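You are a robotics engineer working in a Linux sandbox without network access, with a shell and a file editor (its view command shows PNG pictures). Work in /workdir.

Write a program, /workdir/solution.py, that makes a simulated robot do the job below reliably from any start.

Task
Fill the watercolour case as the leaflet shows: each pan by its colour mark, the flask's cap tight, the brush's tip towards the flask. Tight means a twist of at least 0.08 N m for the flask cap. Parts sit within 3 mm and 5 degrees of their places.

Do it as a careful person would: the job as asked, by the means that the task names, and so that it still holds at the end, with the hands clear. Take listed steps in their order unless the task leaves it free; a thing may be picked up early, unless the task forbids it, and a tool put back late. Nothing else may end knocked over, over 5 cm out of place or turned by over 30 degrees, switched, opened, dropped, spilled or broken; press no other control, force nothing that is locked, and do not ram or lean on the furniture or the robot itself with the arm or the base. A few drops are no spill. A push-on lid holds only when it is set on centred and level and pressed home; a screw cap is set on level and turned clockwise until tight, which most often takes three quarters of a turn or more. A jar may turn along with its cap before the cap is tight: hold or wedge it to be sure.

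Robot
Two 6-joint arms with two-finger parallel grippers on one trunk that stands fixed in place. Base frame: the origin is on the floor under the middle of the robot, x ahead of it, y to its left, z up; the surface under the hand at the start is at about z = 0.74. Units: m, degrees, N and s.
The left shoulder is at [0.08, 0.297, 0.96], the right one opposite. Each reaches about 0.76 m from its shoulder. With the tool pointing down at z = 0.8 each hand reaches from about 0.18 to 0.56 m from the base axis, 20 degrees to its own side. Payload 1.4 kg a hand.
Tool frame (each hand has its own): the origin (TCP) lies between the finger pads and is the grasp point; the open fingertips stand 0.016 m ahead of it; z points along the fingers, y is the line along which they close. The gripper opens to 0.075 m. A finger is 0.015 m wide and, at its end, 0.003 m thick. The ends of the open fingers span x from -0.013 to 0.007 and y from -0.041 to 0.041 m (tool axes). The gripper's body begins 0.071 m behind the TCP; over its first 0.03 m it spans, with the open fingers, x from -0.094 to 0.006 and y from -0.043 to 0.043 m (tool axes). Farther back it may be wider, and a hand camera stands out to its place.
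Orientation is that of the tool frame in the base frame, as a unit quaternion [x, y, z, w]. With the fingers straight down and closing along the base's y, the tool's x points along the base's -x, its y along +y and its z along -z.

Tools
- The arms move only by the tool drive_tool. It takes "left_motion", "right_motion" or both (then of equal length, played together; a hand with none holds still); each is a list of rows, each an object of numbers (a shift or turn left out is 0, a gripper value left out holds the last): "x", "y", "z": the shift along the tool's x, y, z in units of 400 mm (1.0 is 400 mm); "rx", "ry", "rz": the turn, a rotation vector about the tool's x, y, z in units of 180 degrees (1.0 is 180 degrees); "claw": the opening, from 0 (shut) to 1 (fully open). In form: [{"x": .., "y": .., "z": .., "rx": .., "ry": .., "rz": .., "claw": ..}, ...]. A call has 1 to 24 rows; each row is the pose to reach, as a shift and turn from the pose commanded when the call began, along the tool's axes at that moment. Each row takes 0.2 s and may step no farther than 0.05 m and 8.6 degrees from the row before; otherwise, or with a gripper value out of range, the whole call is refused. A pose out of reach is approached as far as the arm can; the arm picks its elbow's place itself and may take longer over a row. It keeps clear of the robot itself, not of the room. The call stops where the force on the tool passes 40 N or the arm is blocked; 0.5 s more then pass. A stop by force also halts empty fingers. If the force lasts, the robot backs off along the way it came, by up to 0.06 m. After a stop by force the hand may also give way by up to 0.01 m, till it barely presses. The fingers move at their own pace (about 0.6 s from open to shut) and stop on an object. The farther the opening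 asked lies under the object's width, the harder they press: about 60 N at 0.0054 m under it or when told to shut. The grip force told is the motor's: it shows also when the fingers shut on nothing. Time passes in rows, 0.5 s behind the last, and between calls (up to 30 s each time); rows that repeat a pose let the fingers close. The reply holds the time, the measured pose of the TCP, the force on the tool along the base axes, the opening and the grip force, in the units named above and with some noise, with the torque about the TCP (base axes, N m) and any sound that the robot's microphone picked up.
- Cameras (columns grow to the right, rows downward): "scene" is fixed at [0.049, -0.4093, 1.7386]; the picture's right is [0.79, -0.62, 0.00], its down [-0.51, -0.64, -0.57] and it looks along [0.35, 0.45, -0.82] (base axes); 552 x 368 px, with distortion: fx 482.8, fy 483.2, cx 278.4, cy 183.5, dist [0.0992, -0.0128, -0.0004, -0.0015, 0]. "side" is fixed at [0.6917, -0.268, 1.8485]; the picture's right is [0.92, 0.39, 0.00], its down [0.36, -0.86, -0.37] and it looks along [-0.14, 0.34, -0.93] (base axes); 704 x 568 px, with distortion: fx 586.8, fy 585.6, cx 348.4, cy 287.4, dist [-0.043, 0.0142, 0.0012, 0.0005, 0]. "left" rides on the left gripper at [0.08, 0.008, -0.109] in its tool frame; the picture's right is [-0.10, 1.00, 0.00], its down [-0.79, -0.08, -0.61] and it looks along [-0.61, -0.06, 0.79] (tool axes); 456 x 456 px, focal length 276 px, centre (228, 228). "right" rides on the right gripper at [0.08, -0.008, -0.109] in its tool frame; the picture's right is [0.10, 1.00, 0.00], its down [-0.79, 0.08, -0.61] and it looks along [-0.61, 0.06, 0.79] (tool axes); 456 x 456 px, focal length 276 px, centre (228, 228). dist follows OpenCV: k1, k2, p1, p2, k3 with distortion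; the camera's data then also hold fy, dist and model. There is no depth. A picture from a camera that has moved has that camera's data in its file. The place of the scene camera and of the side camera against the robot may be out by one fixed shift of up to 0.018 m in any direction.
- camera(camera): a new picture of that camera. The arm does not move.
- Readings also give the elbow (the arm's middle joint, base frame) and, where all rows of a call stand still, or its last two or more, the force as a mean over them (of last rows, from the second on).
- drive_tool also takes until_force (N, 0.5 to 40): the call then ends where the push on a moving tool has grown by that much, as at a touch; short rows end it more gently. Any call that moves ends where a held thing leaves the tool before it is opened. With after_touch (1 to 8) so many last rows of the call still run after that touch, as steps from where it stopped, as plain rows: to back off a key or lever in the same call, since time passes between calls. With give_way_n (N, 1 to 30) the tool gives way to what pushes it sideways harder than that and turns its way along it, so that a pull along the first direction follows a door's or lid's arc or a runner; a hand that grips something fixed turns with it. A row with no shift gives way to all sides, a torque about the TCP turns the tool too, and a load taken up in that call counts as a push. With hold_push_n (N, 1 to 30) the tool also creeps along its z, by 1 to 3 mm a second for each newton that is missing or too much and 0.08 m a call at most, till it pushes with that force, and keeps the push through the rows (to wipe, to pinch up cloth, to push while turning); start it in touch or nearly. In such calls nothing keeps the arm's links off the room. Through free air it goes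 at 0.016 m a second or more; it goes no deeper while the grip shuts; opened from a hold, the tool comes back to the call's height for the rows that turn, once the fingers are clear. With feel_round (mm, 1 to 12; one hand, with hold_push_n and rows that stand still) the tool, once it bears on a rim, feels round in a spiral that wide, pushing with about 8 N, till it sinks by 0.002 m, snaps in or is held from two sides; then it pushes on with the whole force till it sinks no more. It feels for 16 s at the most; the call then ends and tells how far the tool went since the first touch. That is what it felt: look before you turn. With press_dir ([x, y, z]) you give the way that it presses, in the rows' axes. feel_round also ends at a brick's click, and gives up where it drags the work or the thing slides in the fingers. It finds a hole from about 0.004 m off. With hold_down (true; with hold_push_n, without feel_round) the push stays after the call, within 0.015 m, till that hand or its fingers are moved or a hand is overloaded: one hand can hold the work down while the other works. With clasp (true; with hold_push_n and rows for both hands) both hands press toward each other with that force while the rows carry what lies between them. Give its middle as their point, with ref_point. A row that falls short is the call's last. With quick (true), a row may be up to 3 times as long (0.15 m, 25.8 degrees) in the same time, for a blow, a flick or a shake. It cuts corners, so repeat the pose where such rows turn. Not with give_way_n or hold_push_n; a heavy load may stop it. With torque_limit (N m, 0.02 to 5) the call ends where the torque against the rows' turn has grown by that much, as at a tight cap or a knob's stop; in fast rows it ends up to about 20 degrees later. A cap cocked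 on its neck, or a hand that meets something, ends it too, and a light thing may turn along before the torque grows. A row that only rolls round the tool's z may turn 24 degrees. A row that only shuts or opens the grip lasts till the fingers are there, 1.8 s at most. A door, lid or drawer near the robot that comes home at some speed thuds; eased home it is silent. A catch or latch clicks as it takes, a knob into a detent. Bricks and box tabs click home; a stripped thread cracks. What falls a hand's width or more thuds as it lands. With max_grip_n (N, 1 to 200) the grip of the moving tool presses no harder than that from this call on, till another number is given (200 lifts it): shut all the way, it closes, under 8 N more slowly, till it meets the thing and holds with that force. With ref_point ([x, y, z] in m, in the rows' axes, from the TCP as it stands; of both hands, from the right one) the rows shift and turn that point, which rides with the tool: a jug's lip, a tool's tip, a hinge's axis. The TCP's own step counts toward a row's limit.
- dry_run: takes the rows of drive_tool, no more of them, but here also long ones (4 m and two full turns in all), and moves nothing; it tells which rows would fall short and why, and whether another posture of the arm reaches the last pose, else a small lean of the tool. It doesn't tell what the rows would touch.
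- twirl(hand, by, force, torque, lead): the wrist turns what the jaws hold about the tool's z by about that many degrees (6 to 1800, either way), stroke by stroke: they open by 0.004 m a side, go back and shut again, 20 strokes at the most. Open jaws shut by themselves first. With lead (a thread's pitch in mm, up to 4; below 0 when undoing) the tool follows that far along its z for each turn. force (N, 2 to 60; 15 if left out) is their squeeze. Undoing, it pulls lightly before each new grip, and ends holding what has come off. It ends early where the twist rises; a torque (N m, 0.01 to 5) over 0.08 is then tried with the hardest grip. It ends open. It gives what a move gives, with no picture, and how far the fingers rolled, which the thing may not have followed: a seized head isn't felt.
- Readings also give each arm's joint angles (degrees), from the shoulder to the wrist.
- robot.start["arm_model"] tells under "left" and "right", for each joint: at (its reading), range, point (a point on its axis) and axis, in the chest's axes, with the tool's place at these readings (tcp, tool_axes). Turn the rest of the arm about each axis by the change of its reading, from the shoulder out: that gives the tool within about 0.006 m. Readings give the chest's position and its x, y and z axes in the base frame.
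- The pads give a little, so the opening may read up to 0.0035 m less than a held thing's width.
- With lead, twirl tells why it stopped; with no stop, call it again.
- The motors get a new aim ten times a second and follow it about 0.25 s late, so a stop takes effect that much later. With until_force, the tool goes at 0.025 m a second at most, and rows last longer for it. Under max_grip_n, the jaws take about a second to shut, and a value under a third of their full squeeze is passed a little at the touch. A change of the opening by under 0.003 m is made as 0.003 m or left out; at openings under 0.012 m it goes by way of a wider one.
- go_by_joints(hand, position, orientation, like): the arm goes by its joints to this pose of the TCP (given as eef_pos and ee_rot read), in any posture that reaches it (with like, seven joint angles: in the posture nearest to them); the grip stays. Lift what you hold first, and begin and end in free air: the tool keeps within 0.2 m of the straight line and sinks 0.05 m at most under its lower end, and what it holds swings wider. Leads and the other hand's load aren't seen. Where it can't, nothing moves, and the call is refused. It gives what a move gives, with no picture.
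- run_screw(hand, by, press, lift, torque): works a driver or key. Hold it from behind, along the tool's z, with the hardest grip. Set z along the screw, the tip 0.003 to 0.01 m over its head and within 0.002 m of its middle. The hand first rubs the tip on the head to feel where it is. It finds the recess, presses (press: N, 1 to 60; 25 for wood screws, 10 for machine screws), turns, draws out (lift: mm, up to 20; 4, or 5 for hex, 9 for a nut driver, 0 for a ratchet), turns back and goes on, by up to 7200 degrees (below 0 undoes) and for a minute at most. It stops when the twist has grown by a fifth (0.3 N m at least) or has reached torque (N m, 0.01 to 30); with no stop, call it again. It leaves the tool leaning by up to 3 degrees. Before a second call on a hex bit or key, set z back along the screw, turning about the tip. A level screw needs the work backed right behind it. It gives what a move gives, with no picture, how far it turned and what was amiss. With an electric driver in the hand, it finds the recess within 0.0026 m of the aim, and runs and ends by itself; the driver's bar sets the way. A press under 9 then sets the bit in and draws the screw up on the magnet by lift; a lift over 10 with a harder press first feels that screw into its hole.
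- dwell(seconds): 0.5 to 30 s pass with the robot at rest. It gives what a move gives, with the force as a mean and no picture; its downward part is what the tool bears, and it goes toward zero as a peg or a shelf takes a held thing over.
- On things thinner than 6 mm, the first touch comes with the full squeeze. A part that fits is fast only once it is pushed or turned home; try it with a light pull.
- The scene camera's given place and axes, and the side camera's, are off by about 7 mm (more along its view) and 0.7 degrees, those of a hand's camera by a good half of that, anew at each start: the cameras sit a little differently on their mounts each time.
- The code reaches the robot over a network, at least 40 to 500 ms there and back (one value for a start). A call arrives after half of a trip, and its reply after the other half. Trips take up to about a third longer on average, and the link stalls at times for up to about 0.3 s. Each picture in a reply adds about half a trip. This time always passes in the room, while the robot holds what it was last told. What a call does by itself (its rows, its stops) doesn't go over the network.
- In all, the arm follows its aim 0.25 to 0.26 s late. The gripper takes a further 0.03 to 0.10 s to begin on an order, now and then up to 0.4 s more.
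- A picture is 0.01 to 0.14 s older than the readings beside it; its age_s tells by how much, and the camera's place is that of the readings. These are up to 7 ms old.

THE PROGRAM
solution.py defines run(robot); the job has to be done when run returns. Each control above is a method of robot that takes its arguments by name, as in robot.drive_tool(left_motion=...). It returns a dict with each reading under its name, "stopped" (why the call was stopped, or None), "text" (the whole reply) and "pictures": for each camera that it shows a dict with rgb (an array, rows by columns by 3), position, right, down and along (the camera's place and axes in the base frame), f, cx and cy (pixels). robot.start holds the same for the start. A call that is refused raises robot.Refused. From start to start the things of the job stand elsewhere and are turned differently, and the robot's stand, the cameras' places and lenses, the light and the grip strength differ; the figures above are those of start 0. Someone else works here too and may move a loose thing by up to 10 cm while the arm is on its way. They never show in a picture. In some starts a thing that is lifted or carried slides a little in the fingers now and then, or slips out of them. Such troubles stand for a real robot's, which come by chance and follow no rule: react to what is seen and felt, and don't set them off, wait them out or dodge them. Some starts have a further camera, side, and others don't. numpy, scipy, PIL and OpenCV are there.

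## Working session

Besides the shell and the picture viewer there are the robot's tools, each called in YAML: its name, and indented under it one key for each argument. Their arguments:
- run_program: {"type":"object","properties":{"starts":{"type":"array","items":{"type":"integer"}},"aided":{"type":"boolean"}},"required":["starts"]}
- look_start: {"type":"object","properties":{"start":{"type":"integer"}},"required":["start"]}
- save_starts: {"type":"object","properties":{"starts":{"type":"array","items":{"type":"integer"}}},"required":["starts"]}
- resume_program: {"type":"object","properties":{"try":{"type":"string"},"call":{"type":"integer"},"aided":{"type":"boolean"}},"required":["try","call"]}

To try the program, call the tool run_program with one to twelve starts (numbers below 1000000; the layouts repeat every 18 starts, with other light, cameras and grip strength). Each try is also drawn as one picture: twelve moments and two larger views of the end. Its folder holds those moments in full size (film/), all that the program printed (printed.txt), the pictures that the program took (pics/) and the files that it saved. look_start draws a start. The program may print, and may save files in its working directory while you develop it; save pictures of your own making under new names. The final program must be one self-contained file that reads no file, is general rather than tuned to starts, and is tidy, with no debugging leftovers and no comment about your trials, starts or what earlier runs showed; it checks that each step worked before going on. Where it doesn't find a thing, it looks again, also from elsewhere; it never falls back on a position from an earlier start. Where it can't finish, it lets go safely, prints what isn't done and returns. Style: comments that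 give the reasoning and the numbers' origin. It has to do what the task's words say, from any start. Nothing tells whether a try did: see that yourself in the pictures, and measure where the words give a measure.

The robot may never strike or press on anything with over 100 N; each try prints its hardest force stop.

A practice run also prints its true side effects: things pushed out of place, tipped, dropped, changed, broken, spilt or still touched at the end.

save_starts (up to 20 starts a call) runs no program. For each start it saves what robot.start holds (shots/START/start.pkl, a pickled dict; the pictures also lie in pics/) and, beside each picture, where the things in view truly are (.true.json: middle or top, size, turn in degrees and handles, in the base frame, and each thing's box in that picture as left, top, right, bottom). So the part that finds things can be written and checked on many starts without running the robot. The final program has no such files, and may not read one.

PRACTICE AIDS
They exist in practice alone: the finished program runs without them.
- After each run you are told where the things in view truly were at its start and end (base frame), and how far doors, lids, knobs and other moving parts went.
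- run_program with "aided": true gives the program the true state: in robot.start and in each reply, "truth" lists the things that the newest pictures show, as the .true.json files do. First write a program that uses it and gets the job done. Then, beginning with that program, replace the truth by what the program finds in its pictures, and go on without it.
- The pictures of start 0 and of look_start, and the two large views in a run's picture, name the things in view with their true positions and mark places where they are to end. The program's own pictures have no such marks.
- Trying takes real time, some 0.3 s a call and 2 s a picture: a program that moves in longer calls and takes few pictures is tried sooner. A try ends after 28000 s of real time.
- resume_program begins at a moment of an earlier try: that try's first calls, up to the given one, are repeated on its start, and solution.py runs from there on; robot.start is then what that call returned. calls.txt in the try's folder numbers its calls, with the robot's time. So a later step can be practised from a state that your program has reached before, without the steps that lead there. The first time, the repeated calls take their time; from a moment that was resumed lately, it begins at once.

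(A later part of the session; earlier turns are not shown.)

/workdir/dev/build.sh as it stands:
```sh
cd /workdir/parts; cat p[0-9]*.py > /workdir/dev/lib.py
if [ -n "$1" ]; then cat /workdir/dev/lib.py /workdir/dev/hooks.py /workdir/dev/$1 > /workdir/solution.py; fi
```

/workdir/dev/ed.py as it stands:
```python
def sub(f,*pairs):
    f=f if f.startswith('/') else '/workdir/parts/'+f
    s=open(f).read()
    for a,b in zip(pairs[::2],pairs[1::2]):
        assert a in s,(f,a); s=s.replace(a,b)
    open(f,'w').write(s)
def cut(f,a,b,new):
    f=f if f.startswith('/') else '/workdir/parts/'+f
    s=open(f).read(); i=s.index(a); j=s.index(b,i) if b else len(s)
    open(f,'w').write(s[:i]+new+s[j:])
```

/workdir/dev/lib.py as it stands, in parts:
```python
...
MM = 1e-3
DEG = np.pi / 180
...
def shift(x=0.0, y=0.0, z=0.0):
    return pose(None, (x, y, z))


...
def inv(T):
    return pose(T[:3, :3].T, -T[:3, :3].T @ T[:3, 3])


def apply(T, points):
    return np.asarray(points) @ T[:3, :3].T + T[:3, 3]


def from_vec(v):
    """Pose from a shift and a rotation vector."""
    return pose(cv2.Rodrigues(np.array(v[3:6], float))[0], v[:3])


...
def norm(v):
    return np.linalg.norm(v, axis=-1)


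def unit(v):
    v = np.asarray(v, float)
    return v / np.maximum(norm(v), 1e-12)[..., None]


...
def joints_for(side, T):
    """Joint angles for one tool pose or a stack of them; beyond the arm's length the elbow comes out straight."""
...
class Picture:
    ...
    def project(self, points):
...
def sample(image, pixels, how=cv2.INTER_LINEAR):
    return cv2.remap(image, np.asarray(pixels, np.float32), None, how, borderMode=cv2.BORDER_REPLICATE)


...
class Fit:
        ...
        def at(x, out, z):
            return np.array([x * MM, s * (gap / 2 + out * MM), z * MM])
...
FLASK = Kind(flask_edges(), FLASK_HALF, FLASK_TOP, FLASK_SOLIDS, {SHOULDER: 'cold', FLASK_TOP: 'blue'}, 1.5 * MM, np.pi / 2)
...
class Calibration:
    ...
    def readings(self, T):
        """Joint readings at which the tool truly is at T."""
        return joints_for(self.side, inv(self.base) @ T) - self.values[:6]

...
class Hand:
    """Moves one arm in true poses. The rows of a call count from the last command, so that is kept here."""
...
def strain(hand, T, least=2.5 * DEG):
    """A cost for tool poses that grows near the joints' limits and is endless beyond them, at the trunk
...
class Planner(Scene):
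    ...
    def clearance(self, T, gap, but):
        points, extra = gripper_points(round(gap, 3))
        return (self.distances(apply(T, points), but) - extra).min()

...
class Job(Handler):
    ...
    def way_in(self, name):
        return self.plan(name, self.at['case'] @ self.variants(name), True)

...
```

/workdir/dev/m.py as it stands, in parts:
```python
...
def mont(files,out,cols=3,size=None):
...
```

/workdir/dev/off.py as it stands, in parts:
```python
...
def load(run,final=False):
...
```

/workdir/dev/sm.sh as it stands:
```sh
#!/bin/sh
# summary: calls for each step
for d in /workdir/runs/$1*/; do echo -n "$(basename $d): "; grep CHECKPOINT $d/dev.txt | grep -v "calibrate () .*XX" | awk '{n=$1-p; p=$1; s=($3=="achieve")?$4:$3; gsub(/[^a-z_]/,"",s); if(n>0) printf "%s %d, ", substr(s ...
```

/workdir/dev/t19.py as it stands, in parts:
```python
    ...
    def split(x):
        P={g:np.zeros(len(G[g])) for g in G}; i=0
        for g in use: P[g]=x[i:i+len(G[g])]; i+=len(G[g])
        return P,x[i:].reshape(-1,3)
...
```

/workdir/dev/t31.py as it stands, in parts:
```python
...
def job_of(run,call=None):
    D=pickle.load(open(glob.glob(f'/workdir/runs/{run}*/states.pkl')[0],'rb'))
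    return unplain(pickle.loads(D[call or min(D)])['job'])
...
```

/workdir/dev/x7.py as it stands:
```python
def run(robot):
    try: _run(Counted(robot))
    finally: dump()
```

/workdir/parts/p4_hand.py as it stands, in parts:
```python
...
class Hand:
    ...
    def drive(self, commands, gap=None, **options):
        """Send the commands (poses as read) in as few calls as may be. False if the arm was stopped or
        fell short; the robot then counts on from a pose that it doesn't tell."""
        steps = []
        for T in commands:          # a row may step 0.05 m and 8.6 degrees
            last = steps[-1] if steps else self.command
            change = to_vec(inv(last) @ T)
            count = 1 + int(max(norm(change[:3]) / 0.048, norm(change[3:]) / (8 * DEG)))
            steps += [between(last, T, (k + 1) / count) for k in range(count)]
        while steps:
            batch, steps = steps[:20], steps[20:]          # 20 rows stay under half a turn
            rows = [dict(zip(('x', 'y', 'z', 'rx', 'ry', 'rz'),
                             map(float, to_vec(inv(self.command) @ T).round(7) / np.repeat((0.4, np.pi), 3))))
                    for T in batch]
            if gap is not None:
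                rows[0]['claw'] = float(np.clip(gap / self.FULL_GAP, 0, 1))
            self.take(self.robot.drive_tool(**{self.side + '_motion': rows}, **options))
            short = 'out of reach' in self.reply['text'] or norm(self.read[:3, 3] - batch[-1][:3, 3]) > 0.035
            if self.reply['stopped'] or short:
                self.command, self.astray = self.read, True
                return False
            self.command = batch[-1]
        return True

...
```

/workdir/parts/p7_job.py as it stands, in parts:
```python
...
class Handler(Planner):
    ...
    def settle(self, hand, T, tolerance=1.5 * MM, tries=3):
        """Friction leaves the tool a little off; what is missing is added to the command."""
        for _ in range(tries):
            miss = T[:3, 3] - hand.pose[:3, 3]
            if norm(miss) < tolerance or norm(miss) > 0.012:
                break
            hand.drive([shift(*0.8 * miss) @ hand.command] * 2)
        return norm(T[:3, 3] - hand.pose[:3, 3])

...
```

```bash
cd /workdir; awk '$1>=496 && $1<=530' runs/039_start127/dev.txt | sed -E 's/ +/ /g' | cut -c1-170 | head -50; ls runs/038_start127/film | tr '\n' ' '
```

```text
 496 see_held <cap right w29 lean0 c0.5 gap27.1> p2 = True [ 0.1 -0.5 0.2 0.6 -0. 0. ]
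 496 see_base p2 (88.0,30.0,-689.6,-90.0) = True (362.4,-73.5,-0.3,-68.3)true(362,-74,0,-69,t0)
 496 aim <cap right w29 lean0 c0.5 gap27.1> (88.0,30.0,-689.6,-90.0) 28.0m = True 
 497 DRIVE 5 None read-cmd [6. 0.2 9.8] [ 0.7 -0.5 0.6] F [0.0, 1.0, 5.5] z 76.1 ["right joints allow a turn about the tool's z of: [210.0, -30.0]"]
 498 DRIVE 13 None read-cmd [ 7. -0.3 7.6] [0.8 0.4 0.1] F [-0.6, 0.7, 7.8] z 77.5 ["right joints allow a turn about the tool's z of: [210.0, -30.0]"]
 499 DRIVE 2 None read-cmd [ 9.3 -1.4 8.6] [1.3 0.8 0.2] F [-1.2, -0.3, 6.2] z 77.2 ["right joints allow a turn about the tool's z of: [210.0, -30.0]"]
 500 DRIVE 2 None read-cmd [10.8 -1.4 9.6] [1.6 1.1 0.2] F [-1.1, -0.7, 6.9] z 77.3 ["right joints allow a turn about the tool's z of: [210.0, -30.0]"]
 501 DRIVE 2 None read-cmd [11.6 -0.9 8.6] [1.9 0.8 0.2] F [2.0, 1.0, 4.5] z 75.4 ["right joints allow a turn about the tool's z of: [210.0, -30.0]"]
 501 settle right (414.2,-148.1,76.1,-73.1) 1.0m = 1.4m [ 1.2 0.4 -0.7]
 503 DRIVE 24 None read-cmd [ 2.9 -0.9 6.4] [-0. -0. 0.4] F [1.2, 1.2, 5.8] z 72.7 ["right joints allow a turn about the tool's z of: [210.0, -30.0]"]
 503 hook 1 1.5 -3.4172793673061808 8.983144984947899
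 503 tip_on <cap right w29 lean0 c0.5 gap27.1> (422.8,-144.2,50.1,-158.3) 0 = True [-0.2 1.8 5.6 0. -0.3 -0.5]
 503 > tighten
 504 DRIVE 1 0.045 read-cmd [ 2.1 -0.7 7.2] [-0.2 -0.1 0.3] F [-1.7, -0.8, 0.2] z 73.5 ["right joints allow a turn about the tool's z of: [210.0, -30.0]"]
 505 DRIVE 14 None read-cmd [ 0.7 -1.2 -3.2] [-0.1 0.2 -0. ] F [-3.9, -0.9, -0.3] z 69.0 ["right joints allow a turn about the tool's z of: [120.0, -120.0]"]
 506 DRIVE 2 None read-cmd [ 1.5 -2. -4.9] [-0.1 0.2 0.1] F [-1.4, -0.6, 0.1] z 70.2 ["right joints allow a turn about the tool's z of: [120.0, -120.0]"]
 507 DRIVE 2 None read-cmd [ 1.4 -2.7 -6.4] [-0.2 0.3 0.1] F [-0.1, -1.0, -0.3] z 70.6 ["right joints allow a turn about the tool's z of: [120.0, -120.0]"]
 508 DRIVE 2 None read-cmd [ 0.7 -3.6 -7.2] [-0.1 0.7 0.2] F [-1.4, -0.3, -0.9] z 71.4 ["right joints allow a turn about the tool's z of: [120.0, -120.0]"]
 508 settle right (422.8,-144.2,72.6,0.0) = 1.8m [-0.7 -1.1 -1.2]
 509 DRIVE 1 0 read-cmd [ 0.8 -3.3 -6.1] [-0.2 0.6 0.4] F [2.3, 0.7, 0.0] z 72.5 ["right joints allow a turn about the tool's z of: [120.0, -120.0]"]
 510 DRIVE 19 None read-cmd [-1. -0.4 -3.3] [ 0.9 0.7 -0.6] F [2.8, 0.1, 1.2] z 70.4 ["right joints allow a turn about the tool's z of: [30.0, -210.0]"]
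 510 stroke True -0.01 0.03 0.0274 [-0.7 -0.6 2.1 0.3 0.7 -0.1]
 511 DRIVE 1 0.045 read-cmd [ 0.3 -1. -4.8] [0.4 0.5 0. ] F [1.0, 0.2, -1.2] z 69.0 ["right joints allow a turn about the tool's z of: [30.0, -210.0]"]
 512 DRIVE 17 None read-cmd [ 2. -1.1 -3.2] [-0.2 0.3 -0.1] F [1.5, 1.1, -0.4] z 69.0 ["right joints allow a turn about the tool's z of: [120.0, -120.0]"]
 513 DRIVE 2 None read-cmd [ 3.5 -1.8 -5.8] [-0.2 0.3 -0. ] F [2.8, 1.1, 0.6] z 69.3 ["right joints allow a turn about the tool's z of: [120.0, -120.0]"]
 514 DRIVE 2 None read-cmd [ 3.5 -2.5 -8.1] [-0.1 0.7 0.1] F [3.3, 1.7, -1.4] z 69.6 ["right joints allow a turn about the tool's z of: [120.0, -120.0]"]
 515 DRIVE 2 None read-cmd [ 2.6 -3.1 -8.4] [-0.1 0.7 0.2] F [2.7, 1.1, -0.6] z 71.7 ["right joints allow a turn about the tool's z of: [120.0, -120.0]"]
 515 settle right (422.8,-144.2,72.6,0.0) = 1.4m [-0.8 -0.8 -0.9]
 516 DRIVE 1 0 read-cmd [ 1.5 -3.5 -8.2] [-0.1 0.8 0.4] F [1.4, -0.2, 0.0] z 71.9 ["right joints allow a turn about the tool's z of: [120.0, -120.0]"]
 517 DRIVE 19 None read-cmd [-1.2 -0.2 -3.5] [ 1. 0.8 -0.2] F [2.2, 0.7, 1.0] z 70.2 ["right joints allow a turn about the tool's z of: [30.0, -210.0]"]
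 517 stroke True 0.04 0.06 0.0274 [-0.4 -0.7 2.3 0.5 0.7 0.3]
 518 DRIVE 1 0.045 read-cmd [ 0.9 0.2 -3.6] [ 0.5 0.7 -0.2] F [2.9, 1.5, -0.1] z 70.2 ["right joints allow a turn about the tool's z of: [30.0, -210.0]"]
 519 DRIVE 17 None read-cmd [ 1.7 -0.6 -3.7] [-0. 0.2 -0.1] F [-0.2, -0.1, 0.1] z 68.5 ["right joints allow a turn about the tool's z of: [120.0, -120.0]"]
 520 DRIVE 2 None read-cmd [ 3.1 -1.1 -6.8] [-0.1 0.3 -0. ] F [1.3, 1.2, -0.4] z 68.7 ["right joints allow a turn about the tool's z of: [120.0, -120.0]"]
 521 DRIVE 2 None read-cmd [ 3.2 -1.4 -9.4] [-0.1 0.5 -0. ] F [3.4, 1.1, -0.7] z 69.2 ["right joints allow a turn about the tool's z of: [120.0, -120.0]"]
 522 DRIVE 2 None read-cmd [ 2.1 -2.1 -9.6] [-0. 0.8 -0. ] F [2.8, 1.6, -0.6] z 71.7 ["right joints allow a turn about the tool's z of: [120.0, -120.0]"]
 522 settle right (422.8,-144.2,72.6,0.0) = 1.6m [-1. -0.8 -0.9]
 523 DRIVE 1 0 read-cmd [ 1.8 -1.6 -9.1] [-0.2 0.5 0.2] F [4.0, 0.1, 0.7] z 72.2 ["right joints allow a turn about the tool's z of: [120.0, -120.0]"]
 524 DRIVE 19 None read-cmd [-0.9 -0.1 -3.5] [ 0.7 0.7 -0.4] F [1.6, 0.6, 1.5] z 70.2 ["right joints allow a turn about the tool's z of: [30.0, -210.0]"]
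 524 stroke True 0.04 0.03 0.0274 [-0.5 -0.4 2.3 0.2 0.6 0.1]
 525 DRIVE 1 0.045 read-cmd [-0.7 -0.1 -3.5] [0.8 0.6 0.1] F [-0.2, -0.3, 0.1] z 70.2 ["right joints allow a turn about the tool's z of: [30.0, -210.0]"]
 526 DRIVE 17 None read-cmd [ 2.6 -0.1 -3. ] [-0.2 0.1 -0.3] F [0.8, 0.5, 0.2] z 69.2 ["right joints allow a turn about the tool's z of: [120.0, -120.0]"]
 527 DRIVE 2 None read-cmd [ 2.5 -1.2 -6.8] [-0.3 0.5 -0.1] F [1.7, 1.2, 0.0] z 68.1 ["right joints allow a turn about the tool's z of: [120.0, -120.0]"]
 528 DRIVE 2 None read-cmd [ 2.1 -2. -10. ] [-0.3 0.7 -0. ] F [3.8, 1.2, -1.2] z 68.5 ["right joints allow a turn about the tool's z of: [120.0, -120.0]"]
 529 DRIVE 2 None read-cmd [ 0.1 -3.5 -11.3] [-0.3 1. -0.1] F [2.0, 1.3, -0.6] z 70.5 ["right joints allow a turn about the tool's z of: [120.0, -120.0]"]
 529 settle right (422.8,-144.2,72.6,0.0) = 3.4m [-2. -1.7 -2.1]
 530 DRIVE 1 0 read-cmd [-0.2 -2.5 -9.7] [-0.3 1. 0.2] F [0.2, -0.8, 0.5] z 72.1 ["right joints allow a turn about the tool's z of: [120.0, -120.0]"]
00_0s.png 01_41s.png 02_65s.png 03_135s.png 04_234s.png 05_328s.png 06_406s.png 07_566s.png 08_809s.png 09_1049s.png 10_1165s.png 11_1363s.png 
```

```bash
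cd /workdir; cat > solution.py <<'EOF'
import numpy as np
def show(r):
    print([l for l in r['text'].split('\n') if not l.startswith(('left', 'chest'))])
def run(robot):
    show(robot.start)
    show(robot.drive_tool(right_motion=[{}, {}], ))
    print(robot.dry_run(right_motion=[{}])['text'])
EOF
```

```text
(no output)
```

resume_program:
  try: "038_start127"
  call: 522

```text
start 127: the program ran to its end; ended at 1098 s after 2 calls; force stops 0; side effects: wc cap is still touched; picture: runs/040_start127/film.png
truly, at the start (base frame, m): watercolour case middle [0.503, -0.053, 0.752], turned -90.0 degrees; pan insert middle [0.536, 0.179, 0.751], turned 88.0 degrees; paint pan middle [0.381, -0.251, 0.747], turned -66.0 degrees; paint pan middle [0.336, 0.085, 0.747], turned 123.0 degrees; paint pan middle [0.434, 0.413, 0.747], turned 128.0 degrees; paint pan middle [0.368, -0.392, 0.747], turned -49.0 degrees; paint pan middle [0.377, 0.028, 0.747], turned -114.0 degrees; paint pan middle [0.359, -0.128, 0.747], turned 23.0 degrees; paint pan middle [0.269, -0.209, 0.747], turned -127.0 degrees; paint pan middle [0.423, 0.279, 0.747], turned -160.0 degrees; water flask middle [0.476, -0.241, 0.764], turned -91.0 degrees; wash brush middle [0.614, -0.29, 0.757], turned -73.0 degrees; flask cap middle [0.543, -0.251, 0.747], turned 139.0 degrees; brush rest middle [0.611, -0.282, 0.748], turned -73.0 degrees
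truly, at the end (base frame, m): watercolour case middle [0.363, -0.074, 0.752], turned -69.0 degrees; pan insert middle [0.368, -0.039, 0.763], turned -69.0 degrees; paint pan middle [0.372, 0.02, 0.759], turned -69.0 degrees; paint pan middle [0.385, -0.014, 0.759], turned 111.0 degrees; paint pan middle [0.398, -0.047, 0.759], turned 111.0 degrees; paint pan middle [0.411, -0.081, 0.759], turned -69.0 degrees; paint pan middle [0.326, 0.002, 0.759], turned -69.0 degrees; paint pan middle [0.339, -0.032, 0.759], turned -69.0 degrees; paint pan middle [0.352, -0.065, 0.759], turned 111.0 degrees; paint pan middle [0.364, -0.099, 0.759], turned -69.0 degrees; water flask middle [0.423, -0.145, 0.777], turned -69.0 degrees; wash brush middle [0.614, -0.29, 0.757], turned -73.0 degrees; flask cap middle [0.425, -0.145, 0.804], turned -23.0 degrees; brush rest middle [0.611, -0.282, 0.748], turned -73.0 degrees
['t: 1096.2', 'right_eef_pos: [0.424, -0.1427, 0.8131]', 'right_ee_rot: [0.831, -0.554, -0.022, 0.041]', 'right_ft_force: [4.3, 1.1, 7.1]', 'right_moment: [0.14, -0.16, 0.03]', 'right_finger_gap: 0.0271', 'right_finger_force: 55.0', 'right_joint angles: [29.6, 41.1, 0.0, 87.7, 56.5, 89.9, -82.9]', 'right_elbow: [0.228, -0.204, 1.1592]', "right joints allow a turn about the tool's z of: [210.0, -30.0]"]
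['t: 1097.2', 'right_eef_pos: [0.4239, -0.1428, 0.8131]', 'right_ee_rot: [0.831, -0.554, -0.021, 0.041]', 'right_ft_force: [3.9, 1.5, 7.2]', 'right_mean force: [4.55, 2.04, 7.25]', 'right_moment: [0.14, -0.17, 0.08]', 'right_finger_gap: 0.0271', 'right_finger_force: 54.4', 'right_joint angles: [29.6, 41.1, 0.0, 87.7, 56.5, 89.9, -82.9]', 'right_elbow: [0.228, -0.204, 1.1592]', "right joints allow a turn about the tool's z of: [210.0, -30.0]"]
every row is in reach
```

```bash
cd /workdir; cat > solution.py <<'EOF'
import numpy as np
def show(r):
    print([l for l in r['text'].split('\n') if not l.startswith(('left', 'chest', 'right_elbow'))])
def run(robot):
    show(robot.start)
    robot.camera(camera='right')
    show(robot.drive_tool(right_motion=[{}, {}], ))
EOF
```

```text
(no output)
```

resume_program:
  try: "038_start127"
  call: 525

```text
start 127: the program ran to its end; ended at 1105 s after 2 calls; force stops 0; side effects: wc flask is still touched; picture: runs/041_start127/film.png
truly, at the start (base frame, m): watercolour case middle [0.503, -0.053, 0.752], turned -90.0 degrees; pan insert middle [0.536, 0.179, 0.751], turned 88.0 degrees; paint pan middle [0.381, -0.251, 0.747], turned -66.0 degrees; paint pan middle [0.336, 0.085, 0.747], turned 123.0 degrees; paint pan middle [0.434, 0.413, 0.747], turned 128.0 degrees; paint pan middle [0.368, -0.392, 0.747], turned -49.0 degrees; paint pan middle [0.377, 0.028, 0.747], turned -114.0 degrees; paint pan middle [0.359, -0.128, 0.747], turned 23.0 degrees; paint pan middle [0.269, -0.209, 0.747], turned -127.0 degrees; paint pan middle [0.423, 0.279, 0.747], turned -160.0 degrees; water flask middle [0.476, -0.241, 0.764], turned -91.0 degrees; wash brush middle [0.614, -0.29, 0.757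], turned -73.0 degrees; flask cap middle [0.543, -0.251, 0.747], turned 139.0 degrees; brush rest middle [0.611, -0.282, 0.748], turned -73.0 degrees
truly, at the end (base frame, m): watercolour case middle [0.354, -0.08, 0.752], turned -74.0 degrees; pan insert middle [0.363, -0.046, 0.763], turned -74.0 degrees; paint pan middle [0.372, 0.013, 0.759], turned -74.0 degrees; paint pan middle [0.382, -0.022, 0.759], turned 106.0 degrees; paint pan middle [0.392, -0.056, 0.759], turned 107.0 degrees; paint pan middle [0.403, -0.09, 0.759], turned -74.0 degrees; paint pan middle [0.324, -0.001, 0.759], turned -74.0 degrees; paint pan middle [0.334, -0.036, 0.759], turned -74.0 degrees; paint pan middle [0.344, -0.07, 0.759], turned 106.0 degrees; paint pan middle [0.354, -0.104, 0.759], turned -74.0 degrees; water flask middle [0.406, -0.159, 0.78], turned -74.0 degrees; wash brush middle [0.614, -0.29, 0.757], turned -73.0 degrees; flask cap middle [0.403, -0.163, 0.806], turned -29.0 degrees; brush rest middle [0.611, -0.282, 0.748], turned -73.0 degrees
['t: 1103.5', 'right_eef_pos: [0.4195, -0.1414, 0.7916]', 'right_ee_rot: [-0.208, 0.978, 0.001, -0.003]', 'right_ft_force: [0.3, -0.2, 0.2]', 'right_moment: [0.1, -0.08, 0.11]', 'right_finger_gap: 0.0452', 'right_finger_force: 0.0', 'right_joint angles: [23.7, 46.4, 0.0, 83.3, 50.6, 89.8, -0.2]', "right joints allow a turn about the tool's z of: [120.0, -120.0]"]
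['t: 1105.1', 'right_eef_pos: [0.4195, -0.1415, 0.7916]', 'right_ee_rot: [-0.208, 0.978, 0.001, -0.003]', 'right_ft_force: [1.4, 0.9, 2.0]', 'right_mean force: [0.26, 0.84, 0.54]', 'right_moment: [0.05, -0.11, 0.1]', 'right_finger_gap: 0.0452', 'right_finger_force: 0.1', 'right_joint angles: [23.7, 46.4, 0.0, 83.3, 50.6, 89.8, -0.2]', "right joints allow a turn about the tool's z of: [120.0, -120.0]"]
```

```bash
cd /workdir; awk '$1>=496 && $1<=525' runs/038_start127/dev.txt | sed -E 's/ +/ /g' | cut -c1-150
```

```text
 496 see_held <cap right w29 lean0 c0.5 gap27.1> p119 = True [ 0.1 -1.8 2.4 -0.6 0. 0. ]
 496 see_base p119 (88.0,30.0,-689.6,-90.0) = True (362.5,-73.4,-0.2,-68.3)true(362,-74,0,-69,t0)
 498 see_held <cap right w29 lean0 c0.5 gap27.1> p120 = True [-0. -0. 0. 0. -0. 0.]
 498 see_base p120 (88.0,30.0,-689.6,-90.0) = True (362.6,-73.2,0.0,-68.3)true(362,-74,0,-69,t0)
 498 aim <cap right w29 lean0 c0.5 gap27.1> (88.0,30.0,-689.6,-90.0) 28.0m = True 
 503 settle right (413.1,-147.0,77.9,-66.3) 1.0m = 1.9m [ 1.2 -1. 1. ]
 505 hook 1 1.5 0.18305734608003998 7.9370848680728745
 509 settle right (432.8,-139.1,77.7,-70.3) 1.0m = 1.5m [ 0.9 -0.2 -1.2]
 511 hook -1 1.5 0.3973032568318491 7.9370848680728745
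 515 settle right (413.1,-147.0,77.9,-66.3) 1.0m = 8.1m [6.5 3.1 3.5]
 517 hook 1 -0.5 -1.0670991448062939 7.9370848680728745
 521 settle right (432.8,-139.1,77.7,-70.3) 1.0m = 8.3m [-7. -3.4 -2.8]
 523 hook -1 3.5 -4.609767331341885 7.9370848680728745
 523 tip_on <cap right w29 lean0 c0.5 gap27.1> (422.9,-143.9,50.4,-158.3) 0 = True [ 6. 0.6 3.3 0.2 -0.7 0.1]
 523 > tighten
 525 settle right (422.9,-143.9,72.9,0.0) = 22.3m [ -5.1 1.3 -21.6]
```

resume_program:
  try: "038_start127"
  call: 524

```text
start 127: the program ran to its end; ended at 1102 s after 2 calls; force stops 0; side effects: wc flask is still touched; picture: runs/042_start127/film.png
truly, at the start (base frame, m): watercolour case middle [0.503, -0.053, 0.752], turned -90.0 degrees; pan insert middle [0.536, 0.179, 0.751], turned 88.0 degrees; paint pan middle [0.381, -0.251, 0.747], turned -66.0 degrees; paint pan middle [0.336, 0.085, 0.747], turned 123.0 degrees; paint pan middle [0.434, 0.413, 0.747], turned 128.0 degrees; paint pan middle [0.368, -0.392, 0.747], turned -49.0 degrees; paint pan middle [0.377, 0.028, 0.747], turned -114.0 degrees; paint pan middle [0.359, -0.128, 0.747], turned 23.0 degrees; paint pan middle [0.269, -0.209, 0.747], turned -127.0 degrees; paint pan middle [0.423, 0.279, 0.747], turned -160.0 degrees; water flask middle [0.476, -0.241, 0.764], turned -91.0 degrees; wash brush middle [0.614, -0.29, 0.757], turned -73.0 degrees; flask cap middle [0.543, -0.251, 0.747], turned 139.0 degrees; brush rest middle [0.611, -0.282, 0.748], turned -73.0 degrees
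truly, at the end (base frame, m): watercolour case middle [0.362, -0.074, 0.752], turned -69.0 degrees; pan insert middle [0.368, -0.039, 0.763], turned -69.0 degrees; paint pan middle [0.372, 0.02, 0.759], turned -69.0 degrees; paint pan middle [0.385, -0.014, 0.759], turned 111.0 degrees; paint pan middle [0.398, -0.047, 0.759], turned 111.0 degrees; paint pan middle [0.411, -0.081, 0.759], turned -69.0 degrees; paint pan middle [0.326, 0.002, 0.759], turned -69.0 degrees; paint pan middle [0.339, -0.032, 0.759], turned -69.0 degrees; paint pan middle [0.351, -0.065, 0.759], turned 111.0 degrees; paint pan middle [0.364, -0.099, 0.759], turned -69.0 degrees; water flask middle [0.422, -0.146, 0.776], turned -69.0 degrees; wash brush middle [0.614, -0.29, 0.757], turned -73.0 degrees; flask cap middle [0.422, -0.146, 0.803], turned -23.0 degrees; brush rest middle [0.611, -0.282, 0.748], turned -73.0 degrees
['t: 1100.0', 'right_eef_pos: [0.4147, -0.1464, 0.7948]', 'right_ee_rot: [0.83, -0.558, -0.008, 0.019]', 'right_ft_force: [1.2, 0.3, 2.3]', 'right_mean force: [1.6, 0.55, 3.53]', 'right_moment: [0.03, -0.11, 0.0]', 'right_finger_gap: 0.0455', 'right_finger_force: 0.8', 'right_joint angles: [30.0, 38.6, 0.0, 96.7, 47.1, 90.2, -82.2]', "right joints allow a turn about the tool's z of: [210.0, -30.0]"]
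['t: 1101.5', 'right_eef_pos: [0.4146, -0.1463, 0.7948]', 'right_ee_rot: [0.83, -0.558, -0.008, 0.019]', 'right_ft_force: [2.1, 0.6, 1.3]', 'right_mean force: [2.32, 0.95, 1.44]', 'right_moment: [0.01, -0.02, 0.0]', 'right_finger_gap: 0.0455', 'right_finger_force: 1.3', 'right_joint angles: [30.0, 38.6, 0.0, 96.7, 47.1, 90.2, -82.2]', "right joints allow a turn about the tool's z of: [210.0, -30.0]"]
```

```bash
cd /workdir/dev; cat > e1.py <<'EOF'
from ed import *
sub('p4_hand.py',
'''            short = 'out of reach' in self.reply['text'] or norm(self.read[:3, 3] - batch[-1][:3, 3]) > 0.035
            if self.reply['stopped'] or short:
                self.command, self.astray = self.read, True
                return False
            self.command = batch[-1]
''',
'''            if self.reply['stopped'] or 'out of reach' in self.reply['text']:
                self.command, self.astray = self.read, True
                return False
            self.command = batch[-1]
            self.astray |= norm(self.read[:3, 3] - self.command[:3, 3]) > 0.03          # twice the arm's sag
''')
sub('p7_job.py',
'''        """Friction leaves the tool a little off; what is missing is added to the command."""''',
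'''        """Friction leaves the tool a little off; what is missing is added to the command. The steps are
        small, so that a tool that is caught on something doesn't wind up a push."""''',
'''shift(*0.8 * miss) @ hand.command''', '''shift(*unit(miss) * min(0.8 * norm(miss), 3.5 * MM)) @ hand.command''')
EOF
python3 e1.py; sh build.sh; cat t31.py | head -20; grep CHECKPOINT ../runs/038_start127/dev.txt | cut -c1-50 | tail -5
```

```text
from off import *
import re
src=open('hooks.py').read()
exec(src[src.index('def unplain'):src.index('def restore')])
def job_of(run,call=None):
    D=pickle.load(open(glob.glob(f'/workdir/runs/{run}*/states.pkl')[0],'rb'))
    return unplain(pickle.loads(D[call or min(D)])['job'])
if __name__=='__main__':
  for run,side in (('031_start110',0),('032_start112',1),('032_start116',0)):
    c=job_of(run).hands[side].calibration
    Ts=[c.tool(q)@c.mount@f.T for q,f,pl in c.views]
    M=np.median([[*T[:2,3],yaw_of(T)] for T in Ts],0)
    for T,(q,f,pl) in zip(Ts,c.views): print(run,(q/DEG).round(),pl,f.count,round(f.share,2),(to_vec(inv(flat(*M[:2],TABLE,M[2]))@T)*MD).round(1))
  ps,_=load('032_start117'); p=ps[36]; s=object.__new__(Job); s.at=dict(p.at); s.placed=set()
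  view=p.without(s.bodies())
  f=fit_thing(view,CASE,inv(p.T)@s.at['case'],reaches=(8,5,2.5,1.5,1.5)); J=adjoint(inv(shift(-.1215,.03,.03)))[:2]
  print(f.count,f.share,f.parts,np.sqrt(np.diag(J@f.covariance()@J.T))*1e3,to_vec(inv(s.at['case'])@f.world)*MD)
 383 CHECKPOINT achieve ('brown',) t=838.0 cpu=559
 404 CHECKPOINT achieve ('black',) t=877.8 cpu=559
 482 CHECKPOINT achieve ('flask',) t=1010.7 cpu=56
 649 CHECKPOINT achieve ('cap',) t=1325.3 cpu=566
 668 CHECKPOINT achieve ('brush',) t=1353.2 cpu=56
```

```bash
cd /workdir/dev; cat > t40.py <<'EOF'
from t31 import *
job=job_of('038_start127',404)
hold=job.way_in('flask'); goal=hold.goal; hand=hold.hand; kind=FLASK
print(hold.grasp.round(3))
rim = shift(z=job.ENTRY[kind]) @ goal; dip=4*MM
for sx, sy in itertools.product((1, -1), repeat=2):
    corner = shift(*kind.half * (sx, sy))
    tilt = np.array([0, 0, 0, *(1.5 * MM / kind.half[::-1] * (-sy, sx)), 0])
    def held(out, depth, share):
        return rim @ corner @ shift(out * sx, out * sy, -depth) @ from_vec(share * tilt) @ inv(corner)
    way = [held(-3.5 * MM, -6 * MM, 1), held(-3.5 * MM, dip, 1), held(5 * MM, dip + 0.5 * MM, 1), held(4 * MM, dip + 0.5 * MM, 0), held(0, job.ENTRY[kind] + 2.5 * MM, 0)]
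    tools = np.array(way) @ hold.grasp
    gap = min(job.clearance(T @ hold.grasp, hold.width, hold.name) for T in (held(-3.5 * MM, 2.5 * MM, 1), held(0, 3 * MM, 1)))
    print(sx,sy,strain(hand,tools).max(),gap*1e3)
ps,_=load('038_start127',True)
show([ps[i] for i in (103,104,105,108,113,114)],scale=1.3,cols=3,crop=(100,100,360,320))
EOF
python3 t40.py;  awk '$1>=416 && $1<=480' ../runs/038_start127/dev.txt | grep settle | sed -E 's/ +/ /g' | cut -c1-150
```

```text
[[-0.   -1.    0.    0.  ]
 [-1.    0.    0.    0.  ]
 [ 0.    0.   -1.    0.03]
 [ 0.    0.    0.    1.  ]]
1 1 0.0 15.496357563777353
1 -1 0.0 15.496357563777353
-1 1 0.0 15.496357563777353
-1 -1 0.0 15.496357563777353
 422 settle right (423.3,-145.9,64.7,20.3) = 1.0m [ 0.5 -0.3 0.8]
 431 settle right (423.7,-146.6,65.2,-145.3) = 1.5m [ 1.2 -0.4 0.9]
 439 settle right (424.8,-147.0,65.7,-172.0) = 0.7m [ 0.2 -0.4 -0.5]
 446 settle right (424.4,-146.0,65.2,23.7) = 7.9m [-5. -3.4 -5.1]
 461 settle right (451.1,-243.5,34.8,0.0) = 0.6m [-0.3 -0.4 -0.3]
 471 settle right (423.2,-145.9,68.4,42.3) = 1.2m [ 0.2 -0.7 -0.9]
 478 settle right (424.2,-147.4,68.8,-102.3) = 0.7m [ 0.3 -0.5 0.4]
```

View /tmp/v.png

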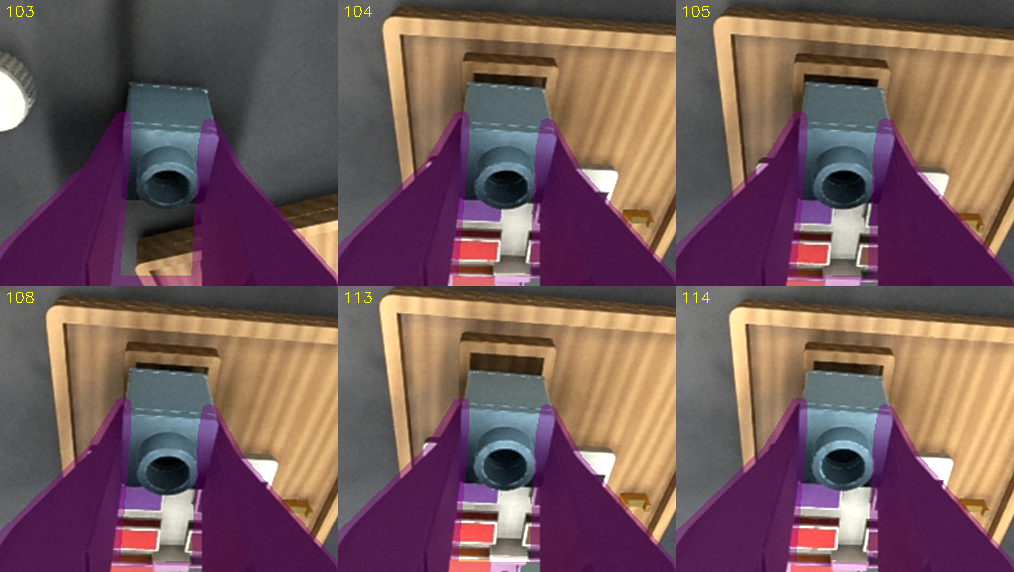

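```bash
cd /workdir/dev; cat >> hooks.py <<'EOF'
MOVES = []
_follow = Hand.follow
def _logged_follow(self, path, gap=None, rest=1, **o):
    q0 = self.q; was = self.astray
    r = _follow(self, path, gap, rest, **o)
    MOVES.append(dict(side=self.side, q0=q0, path=self.calibration.readings(np.array(path)), cmd=joints_for(self.side, self.command), q=self.q, ok=r and not was and not self.astray,
                      rest=rest, by=sys._getframe(1).f_code.co_name, by2=sys._getframe(2).f_code.co_name, held=self.hold.name if self.hold else None, call=CALLS[0]))
    return r
Hand.follow = _logged_follow
_dump = dump
def dump(extra=None):
    _dump(extra); pickle.dump(MOVES, open('moves.pkl', 'wb'))
EOF
sh build.sh x7.py; cd ..; rm -rf runs/00* runs/01*
```

```text
(no output)
```

run_program:
  starts: [124,125,126,128,129,135]
  aided: true

```text
start 124: the program ran to its end; ended at 1035 s after 547 calls; force stops 0; side effects: none; picture: runs/043_start124/film.png
truly, at the start (base frame, m): watercolour case middle [0.612, -0.115, 0.752], turned -1.0 degrees; pan insert middle [0.631, 0.133, 0.751], turned 7.0 degrees; paint pan middle [0.413, -0.339, 0.747], turned 51.0 degrees; paint pan middle [0.285, 0.05, 0.747], turned 126.0 degrees; paint pan middle [0.405, 0.217, 0.747], turned 107.0 degrees; paint pan middle [0.419, -0.481, 0.747], turned 2.0 degrees; paint pan middle [0.449, 0.124, 0.747], turned 133.0 degrees; paint pan middle [0.401, -0.166, 0.747], turned -104.0 degrees; paint pan middle [0.368, -0.434, 0.747], turned -8.0 degrees; paint pan middle [0.5, 0.184, 0.747], turned -3.0 degrees; water flask middle [0.496, -0.269, 0.764], turned -83.0 degrees; wash brush middle [0.669, -0.31, 0.757], turned -80.0 degrees; flask cap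 middle [0.476, -0.412, 0.747], turned -170.0 degrees
truly, at the end (base frame, m): watercolour case middle [0.368, -0.086, 0.752], turned -5.0 degrees; pan insert middle [0.339, -0.065, 0.763], turned -5.0 degrees; paint pan middle [0.288, -0.036, 0.759], turned 175.0 degrees; paint pan middle [0.324, -0.039, 0.759], turned 175.0 degrees; paint pan middle [0.359, -0.042, 0.759], turned 175.0 degrees; paint pan middle [0.395, -0.045, 0.759], turned 175.0 degrees; paint pan middle [0.283, -0.085, 0.759], turned -5.0 degrees; paint pan middle [0.319, -0.088, 0.759], turned 175.0 degrees; paint pan middle [0.355, -0.091, 0.759], turned -5.0 degrees; paint pan middle [0.39, -0.094, 0.759], turned -5.0 degrees; water flask middle [0.458, -0.063, 0.776], turned 84.0 degrees; wash brush middle [0.346, -0.142, 0.764], turned -5.0 degrees; flask cap middle [0.458, -0.063, 0.797], turned 8.0 degrees
The case is filled.

start 125: the program ran to its end; ended at 920 s after 453 calls; force stops 0; side effects: none; picture: runs/043_start125/film.png
truly, at the start (base frame, m): watercolour case middle [0.501, 0.108, 0.752], turned -99.0 degrees; pan insert middle [0.686, 0.134, 0.751], turned 86.0 degrees; paint pan middle [0.356, -0.159, 0.747], turned 123.0 degrees; paint pan middle [0.273, 0.257, 0.747], turned -33.0 degrees; paint pan middle [0.528, 0.356, 0.747], turned 48.0 degrees; paint pan middle [0.303, -0.23, 0.747], turned -103.0 degrees; paint pan middle [0.313, 0.093, 0.747], turned 173.0 degrees; paint pan middle [0.498, -0.164, 0.747], turned -98.0 degrees; paint pan middle [0.568, -0.252, 0.747], turned -85.0 degrees; paint pan middle [0.446, 0.413, 0.747], turned -46.0 degrees; water flask middle [0.528, -0.084, 0.764], turned 173.0 degrees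; wash brush middle [0.688, -0.116, 0.757], turned -112.0 degrees; flask cap middle [0.479, -0.084, 0.747], turned -92.0 degrees
truly, at the end (base frame, m): watercolour case middle [0.361, 0.019, 0.752], turned -97.0 degrees; pan insert middle [0.382, 0.047, 0.763], turned -97.0 degrees; paint pan middle [0.413, 0.097, 0.759], turned -96.0 degrees; paint pan middle [0.409, 0.061, 0.759], turned -97.0 degrees; paint pan middle [0.405, 0.026, 0.759], turned 84.0 degrees; paint pan middle [0.401, -0.01, 0.759], turned -96.0 degrees; paint pan middle [0.363, 0.103, 0.759], turned -97.0 degrees; paint pan middle [0.359, 0.067, 0.759], turned -97.0 degrees; paint pan middle [0.355, 0.032, 0.759], turned -97.0 degrees; paint pan middle [0.352, -0.005, 0.759], turned -97.0 degrees; water flask middle [0.38, -0.072, 0.776], turned -98.0 degrees; wash brush middle [0.305, 0.041, 0.764], turned -96.0 degrees; flask cap middle [0.38, -0.072, 0.797], turned -45.0 degrees
The case is filled.

start 126: the program ran to its end; ended at 882 s after 449 calls; force stops 0; side effects: none; picture: runs/043_start126/film.png
truly, at the start (base frame, m): watercolour case middle [0.559, 0.084, 0.752], turned -81.0 degrees; pan insert middle [0.685, 0.38, 0.751], turned -135.0 degrees; paint pan middle [0.43, -0.175, 0.747], turned -92.0 degrees; paint pan middle [0.344, 0.266, 0.747], turned -132.0 degrees; paint pan middle [0.479, 0.376, 0.747], turned 111.0 degrees; paint pan middle [0.485, -0.216, 0.747], turned 139.0 degrees; paint pan middle [0.38, 0.209, 0.747], turned 167.0 degrees; paint pan middle [0.415, -0.031, 0.747], turned 119.0 degrees; paint pan middle [0.399, -0.229, 0.747], turned 82.0 degrees; paint pan middle [0.449, 0.323, 0.747], turned 117.0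 degrees; water flask middle [0.551, -0.119, 0.764], turned 71.0 degrees; wash brush middle [0.641, -0.136, 0.757], turned -53.0 degrees; flask cap middle [0.621, -0.259, 0.747], turned 102.0 degrees
truly, at the end (base frame, m): watercolour case middle [0.364, 0.015, 0.752], turned -80.0 degrees; pan insert middle [0.377, 0.048, 0.763], turned -80.0 degrees; paint pan middle [0.392, 0.105, 0.759], turned -80.0 degrees; paint pan middle [0.398, 0.07, 0.759], turned -80.0 degrees; paint pan middle [0.404, 0.034, 0.759], turned 100.0 degrees; paint pan middle [0.41, -0.001, 0.759], turned 100.0 degrees; paint pan middle [0.343, 0.097, 0.759], turned 100.0 degrees; paint pan middle [0.349, 0.062, 0.759], turned -81.0 degrees; paint pan middle [0.355, 0.026, 0.759], turned 100.0 degrees; paint pan middle [0.362, -0.01, 0.759], turned 100.0 degrees; water flask middle [0.409, -0.067, 0.776], turned -172.0 degrees; wash brush middle [0.305, 0.02, 0.764], turned -80.0 degrees; flask cap middle [0.409, -0.067, 0.797], turned -66.0 degrees
The case is filled.

start 128: the program ran to its end; ended at 985 s after 487 calls; force stops 0; side effects: none; picture: runs/043_start128/film.png
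truly, at the start (base frame, m): watercolour case middle [0.708, -0.102, 0.752], turned 19.0 degrees; pan insert middle [0.726, 0.266, 0.751], turned -176.0 degrees; paint pan middle [0.434, -0.282, 0.747], turned -96.0 degrees; paint pan middle [0.389, -0.007, 0.747], turned 66.0 degrees; paint pan middle [0.562, 0.121, 0.747], turned -52.0 degrees; paint pan middle [0.504, -0.489, 0.747], turned 92.0 degrees; paint pan middle [0.434, -0.117, 0.747], turned 0.0 degrees; paint pan middle [0.514, -0.215, 0.747], turned -25.0 degrees; paint pan middle [0.564, -0.294, 0.747], turned -110.0 degrees; paint pan middle [0.457, 0.125, 0.747], turned 175.0 degrees; water flask middle [0.656, -0.284, 0.764], turned 94.0 degrees; wash brush middle [0.77, -0.344, 0.757], turned -116.0 degrees; flask cap middle [0.546, -0.422, 0.747], turned 16.0 degrees
truly, at the end (base frame, m): watercolour case middle [0.366, -0.089, 0.752], turned 66.0 degrees; pan insert middle [0.337, -0.109, 0.763], turned 66.0 degrees; paint pan middle [0.292, -0.148, 0.759], turned -114.0 degrees; paint pan middle [0.307, -0.115, 0.759], turned 66.0 degrees; paint pan middle [0.321, -0.083, 0.759], turned -114.0 degrees; paint pan middle [0.336, -0.05, 0.759], turned 66.0 degrees; paint pan middle [0.337, -0.169, 0.759], turned 66.0 degrees; paint pan middle [0.352, -0.136, 0.759], turned 66.0 degrees; paint pan middle [0.367, -0.103, 0.759], turned -114.0 degrees; paint pan middle [0.382, -0.07, 0.759], turned -114.0 degrees; water flask middle [0.374, 0.003, 0.776], turned 66.0 degrees; wash brush middle [0.412, -0.129, 0.764], turned 66.0 degrees; flask cap middle [0.374, 0.003, 0.797], turned -69.0 degrees
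The case is filled.

start 129: the program ran to its end; ended at 993 s after 440 calls; force stops 0; side effects: none; picture: runs/043_start129/film.png
truly, at the start (base frame, m): watercolour case middle [0.524, 0.094, 0.752], turned -94.0 degrees; pan insert middle [0.745, 0.333, 0.751], turned 168.0 degrees; paint pan middle [0.376, -0.032, 0.747], turned 5.0 degrees; paint pan middle [0.354, 0.263, 0.747], turned -146.0 degrees; paint pan middle [0.442, 0.402, 0.747], turned -19.0 degrees; paint pan middle [0.272, -0.194, 0.747], turned 137.0 degrees; paint pan middle [0.288, 0.124, 0.747], turned -71.0 degrees; paint pan middle [0.45, -0.159, 0.747], turned -109.0 degrees; paint pan middle [0.339, -0.136, 0.747], turned -5.0 degrees; paint pan middle [0.288, 0.206, 0.747], turned 151.0 degrees; water flask middle [0.455, -0.078, 0.764], turned 100.0 degrees; wash brush middle [0.611, -0.18, 0.757], turned -89.0 degrees; flask cap middle [0.481, -0.216, 0.747], turned -125.0 degrees
truly, at the end (base frame, m): watercolour case middle [0.392, 0.043, 0.752], turned -113.0 degrees; pan insert middle [0.42, 0.064, 0.763], turned -113.0 degrees; paint pan middle [0.463, 0.104, 0.759], turned 67.0 degrees; paint pan middle [0.45, 0.071, 0.759], turned -113.0 degrees; paint pan middle [0.436, 0.037, 0.759], turned -113.0 degrees; paint pan middle [0.422, 0.004, 0.759], turned 67.0 degrees; paint pan middle [0.417, 0.123, 0.759], turned -112.0 degrees; paint pan middle [0.404, 0.09, 0.759], turned -112.0 degrees; paint pan middle [0.39, 0.057, 0.759], turned -113.0 degrees; paint pan middle [0.376, 0.023, 0.759], turned 67.0 degrees; water flask middle [0.386, -0.05, 0.776], turned 158.0 degrees; wash brush middle [0.345, 0.08, 0.764], turned -112.0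 degrees; flask cap middle [0.386, -0.05, 0.797], turned -87.0 degrees
The case is filled.

start 135: the program ran to its end; ended at 1029 s after 474 calls; force stops 0; side effects: none; picture: runs/043_start135/film.png
truly, at the start (base frame, m): watercolour case middle [0.6, 0.014, 0.752], turned -19.0 degrees; pan insert middle [0.591, 0.251, 0.751], turned -12.0 degrees; paint pan middle [0.391, -0.184, 0.747], turned -122.0 degrees; paint pan middle [0.345, 0.266, 0.747], turned 86.0 degrees; paint pan middle [0.463, 0.42, 0.747], turned 20.0 degrees; paint pan middle [0.296, -0.289, 0.747], turned -30.0 degrees; paint pan middle [0.404, 0.281, 0.747], turned -16.0 degrees; paint pan middle [0.382, 0.04, 0.747], turned -83.0 degrees; paint pan middle [0.414, -0.245, 0.747], turned -23.0 degrees; paint pan middle [0.348, 0.358, 0.747], turned -5.0 degrees; water flask middle [0.55, -0.147, 0.764], turned 170.0 degrees; wash brush middle [0.663, -0.202, 0.757], turned -119.0 degrees; flask cap middle [0.538, -0.225, 0.747], turned 153.0 degrees
truly, at the end (base frame, m): watercolour case middle [0.366, 0.027, 0.752], turned -74.0 degrees; pan insert middle [0.374, 0.061, 0.763], turned -74.0 degrees; paint pan middle [0.384, 0.12, 0.759], turned -74.0 degrees; paint pan middle [0.394, 0.085, 0.759], turned 106.0 degrees; paint pan middle [0.403, 0.05, 0.759], turned -74.0 degrees; paint pan middle [0.413, 0.016, 0.759], turned -74.0 degrees; paint pan middle [0.336, 0.106, 0.759], turned -74.0 degrees; paint pan middle [0.346, 0.071, 0.759], turned 106.0 degrees; paint pan middle [0.355, 0.037, 0.759], turned 106.0 degrees; paint pan middle [0.366, 0.001, 0.759], turned -74.0 degrees; water flask middle [0.419, -0.049, 0.776], turned -75.0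 degrees; wash brush middle [0.305, 0.029, 0.764], turned -74.0 degrees; flask cap middle [0.419, -0.049, 0.797], turned -41.0 degrees
The case is filled.
```

```bash
cd /workdir; sh dev/sm.sh 043; grep -h PEAK runs/043*/dev.txt | tr '\n' ' '; cd dev; cat > t41.py <<'EOF'
from off import *
ims=[]
for run in sorted(glob.glob('/workdir/runs/043*')+glob.glob('/workdir/runs/037*'))[:12]:
    ps,_=load(run.split('/')[-1],True)
    p=[p for p in ps if p.placed and len(p.placed)>=11][-1]
    g=np.stack(np.broadcast_arrays(np.arange(-.135,.135,.0009),np.arange(.095,-.095,-.0009)[:,None],.022),-1)
    im=sample(p.rgb,p.project(apply(inv(p.T)@p.at['case'],g)))
    im=np.clip(im*1.1,0,255).astype(np.uint8); cv2.putText(im,run[-3:],(2,14),0,.5,(255,255,0),1); ims.append(im)
m.mont(ims,'/tmp/v.png',4)
EOF
python3 t41.py; cat > t42.py <<'EOF'
from off import *
for run in sorted(glob.glob('/workdir/runs/043*')):
    M=pickle.load(open(run+'/moves.pkl','rb'))
    for side in ('left','right'):
        ms=[x for x in M if x['side']==side and x['ok'] and x['by']=='travel' and len(x['path'])>2]
        f=[];b=[];sd=[]
        for j in range(6):
            s=np.array([np.clip((x['path'][-1,j]-x['path'][-2,j])/(0.15*DEG),-1,1) for x in ms]); e=np.array([x['q'][j]-x['cmd'][j] for x in ms])/DEG
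            k=abs(s)>.99
            A=np.c_[-s[k],np.ones(k.sum())]; c=np.linalg.lstsq(A,e[k],rcond=None)[0]; f.append(c[0]); b.append(c[1]); sd.append((e[k]-A@c).std())
        print(run[-3:],side[0],len(ms),'f',np.round(f,2),'b',np.round(b,2),'sd',np.round(sd,2))
EOF
python3 t42.py
```

```text
043_start124: calibr 77, bring_ 30, calibr 23, insert 48, yellow 24, orange 19, red 20, purple 20, blue 21, green 22, brown 16, black 28, flask 21, cap 130, brush 45, 
043_start125: calibr 72, bring_ 60, calibr 22, insert 30, yellow 23, orange 19, red 16, purple 18, blue 24, green 21, brown 18, black 18, flask 21, cap 70, brush 16, 
043_start126: calibr 77, bring_ 31, calibr 22, insert 40, yellow 16, orange 19, red 16, purple 22, blue 18, green 18, brown 22, black 19, flask 16, cap 88, brush 20, 
043_start128: calibr 79, bring_ 64, calibr 23, insert 35, yellow 22, orange 22, red 17, purple 19, blue 19, green 16, brown 20, black 22, flask 19, cap 74, brush 28, 
043_start129: calibr 73, bring_ 43, calibr 22, insert 29, yellow 19, orange 17, red 22, purple 21, blue 19, green 24, brown 26, black 18, flask 18, cap 68, brush 16, 
043_start135: calibr 74, bring_ 45, calibr 22, insert 24, yellow 40, orange 17, red 18, purple 20, blue 19, green 19, brown 21, black 22, flask 20, cap 90, brush 18, 
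 547 PEAK MB 411  453 PEAK MB 395  449 PEAK MB 397  487 PEAK MB 570  440 PEAK MB 396  474 PEAK MB 483 124 l 43 f [0.12 0.72 0.4  0.23 0.33 0.28] b [ 0.    0.01  0.28 -0.15 -0.05 -0.06] sd [0.17 0.46 0.72 0.51 0.15 0.18]
124 r 56 f [0.12 0.67 0.43 0.24 0.37 0.39] b [ 0.01 -0.06  0.23 -0.09  0.07  0.05] sd [0.14 0.34 0.43 0.38 0.1  0.2 ]
125 l 47 f [0.2  0.6  0.42 0.26 0.32 0.25] b [-0.06 -0.03  0.16 -0.1  -0.06  0.07] sd [0.14 0.26 0.38 0.29 0.15 0.25]
125 r 46 f [0.17 0.62 0.38 0.26 0.37 0.26] b [ 0.06 -0.04  0.2  -0.11 -0.04  0.03] sd [0.17 0.22 0.46 0.33 0.2  0.18]
126 l 48 f [0.15 0.67 0.51 0.32 0.39 0.28] b [ 0.06 -0.03  0.23 -0.07 -0.06 -0.01] sd [0.17 0.31 0.48 0.4  0.16 0.24]
126 r 45 f [0.14 0.71 0.42 0.19 0.42 0.35] b [ 0.02 -0.02  0.08  0.05 -0.09 -0.09] sd [0.15 0.29 0.48 0.33 0.17 0.13]
128 l 45 f [0.18 0.67 0.4  0.24 0.34 0.31] b [-0.03 -0.1   0.19 -0.13  0.03  0.1 ] sd [0.14 0.47 0.83 0.49 0.15 0.23]
128 r 54 f [0.15 0.64 0.37 0.25 0.35 0.18] b [ 0.01 -0.07  0.14 -0.07 -0.07 -0.  ] sd [0.19 0.29 0.5  0.34 0.13 0.21]
129 l 47 f [0.18 0.7  0.49 0.27 0.4  0.29] b [-0.09  0.05  0.05  0.    0.   -0.06] sd [0.12 0.28 0.39 0.38 0.17 0.16]
129 r 43 f [0.17 0.66 0.35 0.2  0.34 0.4 ] b [ 0.09 -0.03  0.12 -0.06 -0.13  0.02] sd [0.12 0.27 0.4  0.31 0.15 0.13]
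135 l 47 f [0.16 0.62 0.43 0.25 0.41 0.3 ] b [-0.07 -0.07  0.23 -0.15  0.08  0.02] sd [0.12 0.33 0.5  0.37 0.12 0.18]
135 r 48 f [0.15 0.67 0.42 0.28 0.37 0.23] b [-0.03 -0.1   0.14  0.02 -0.01 -0.04] sd [0.19 0.3  0.56 0.39 0.17 0.17]
```

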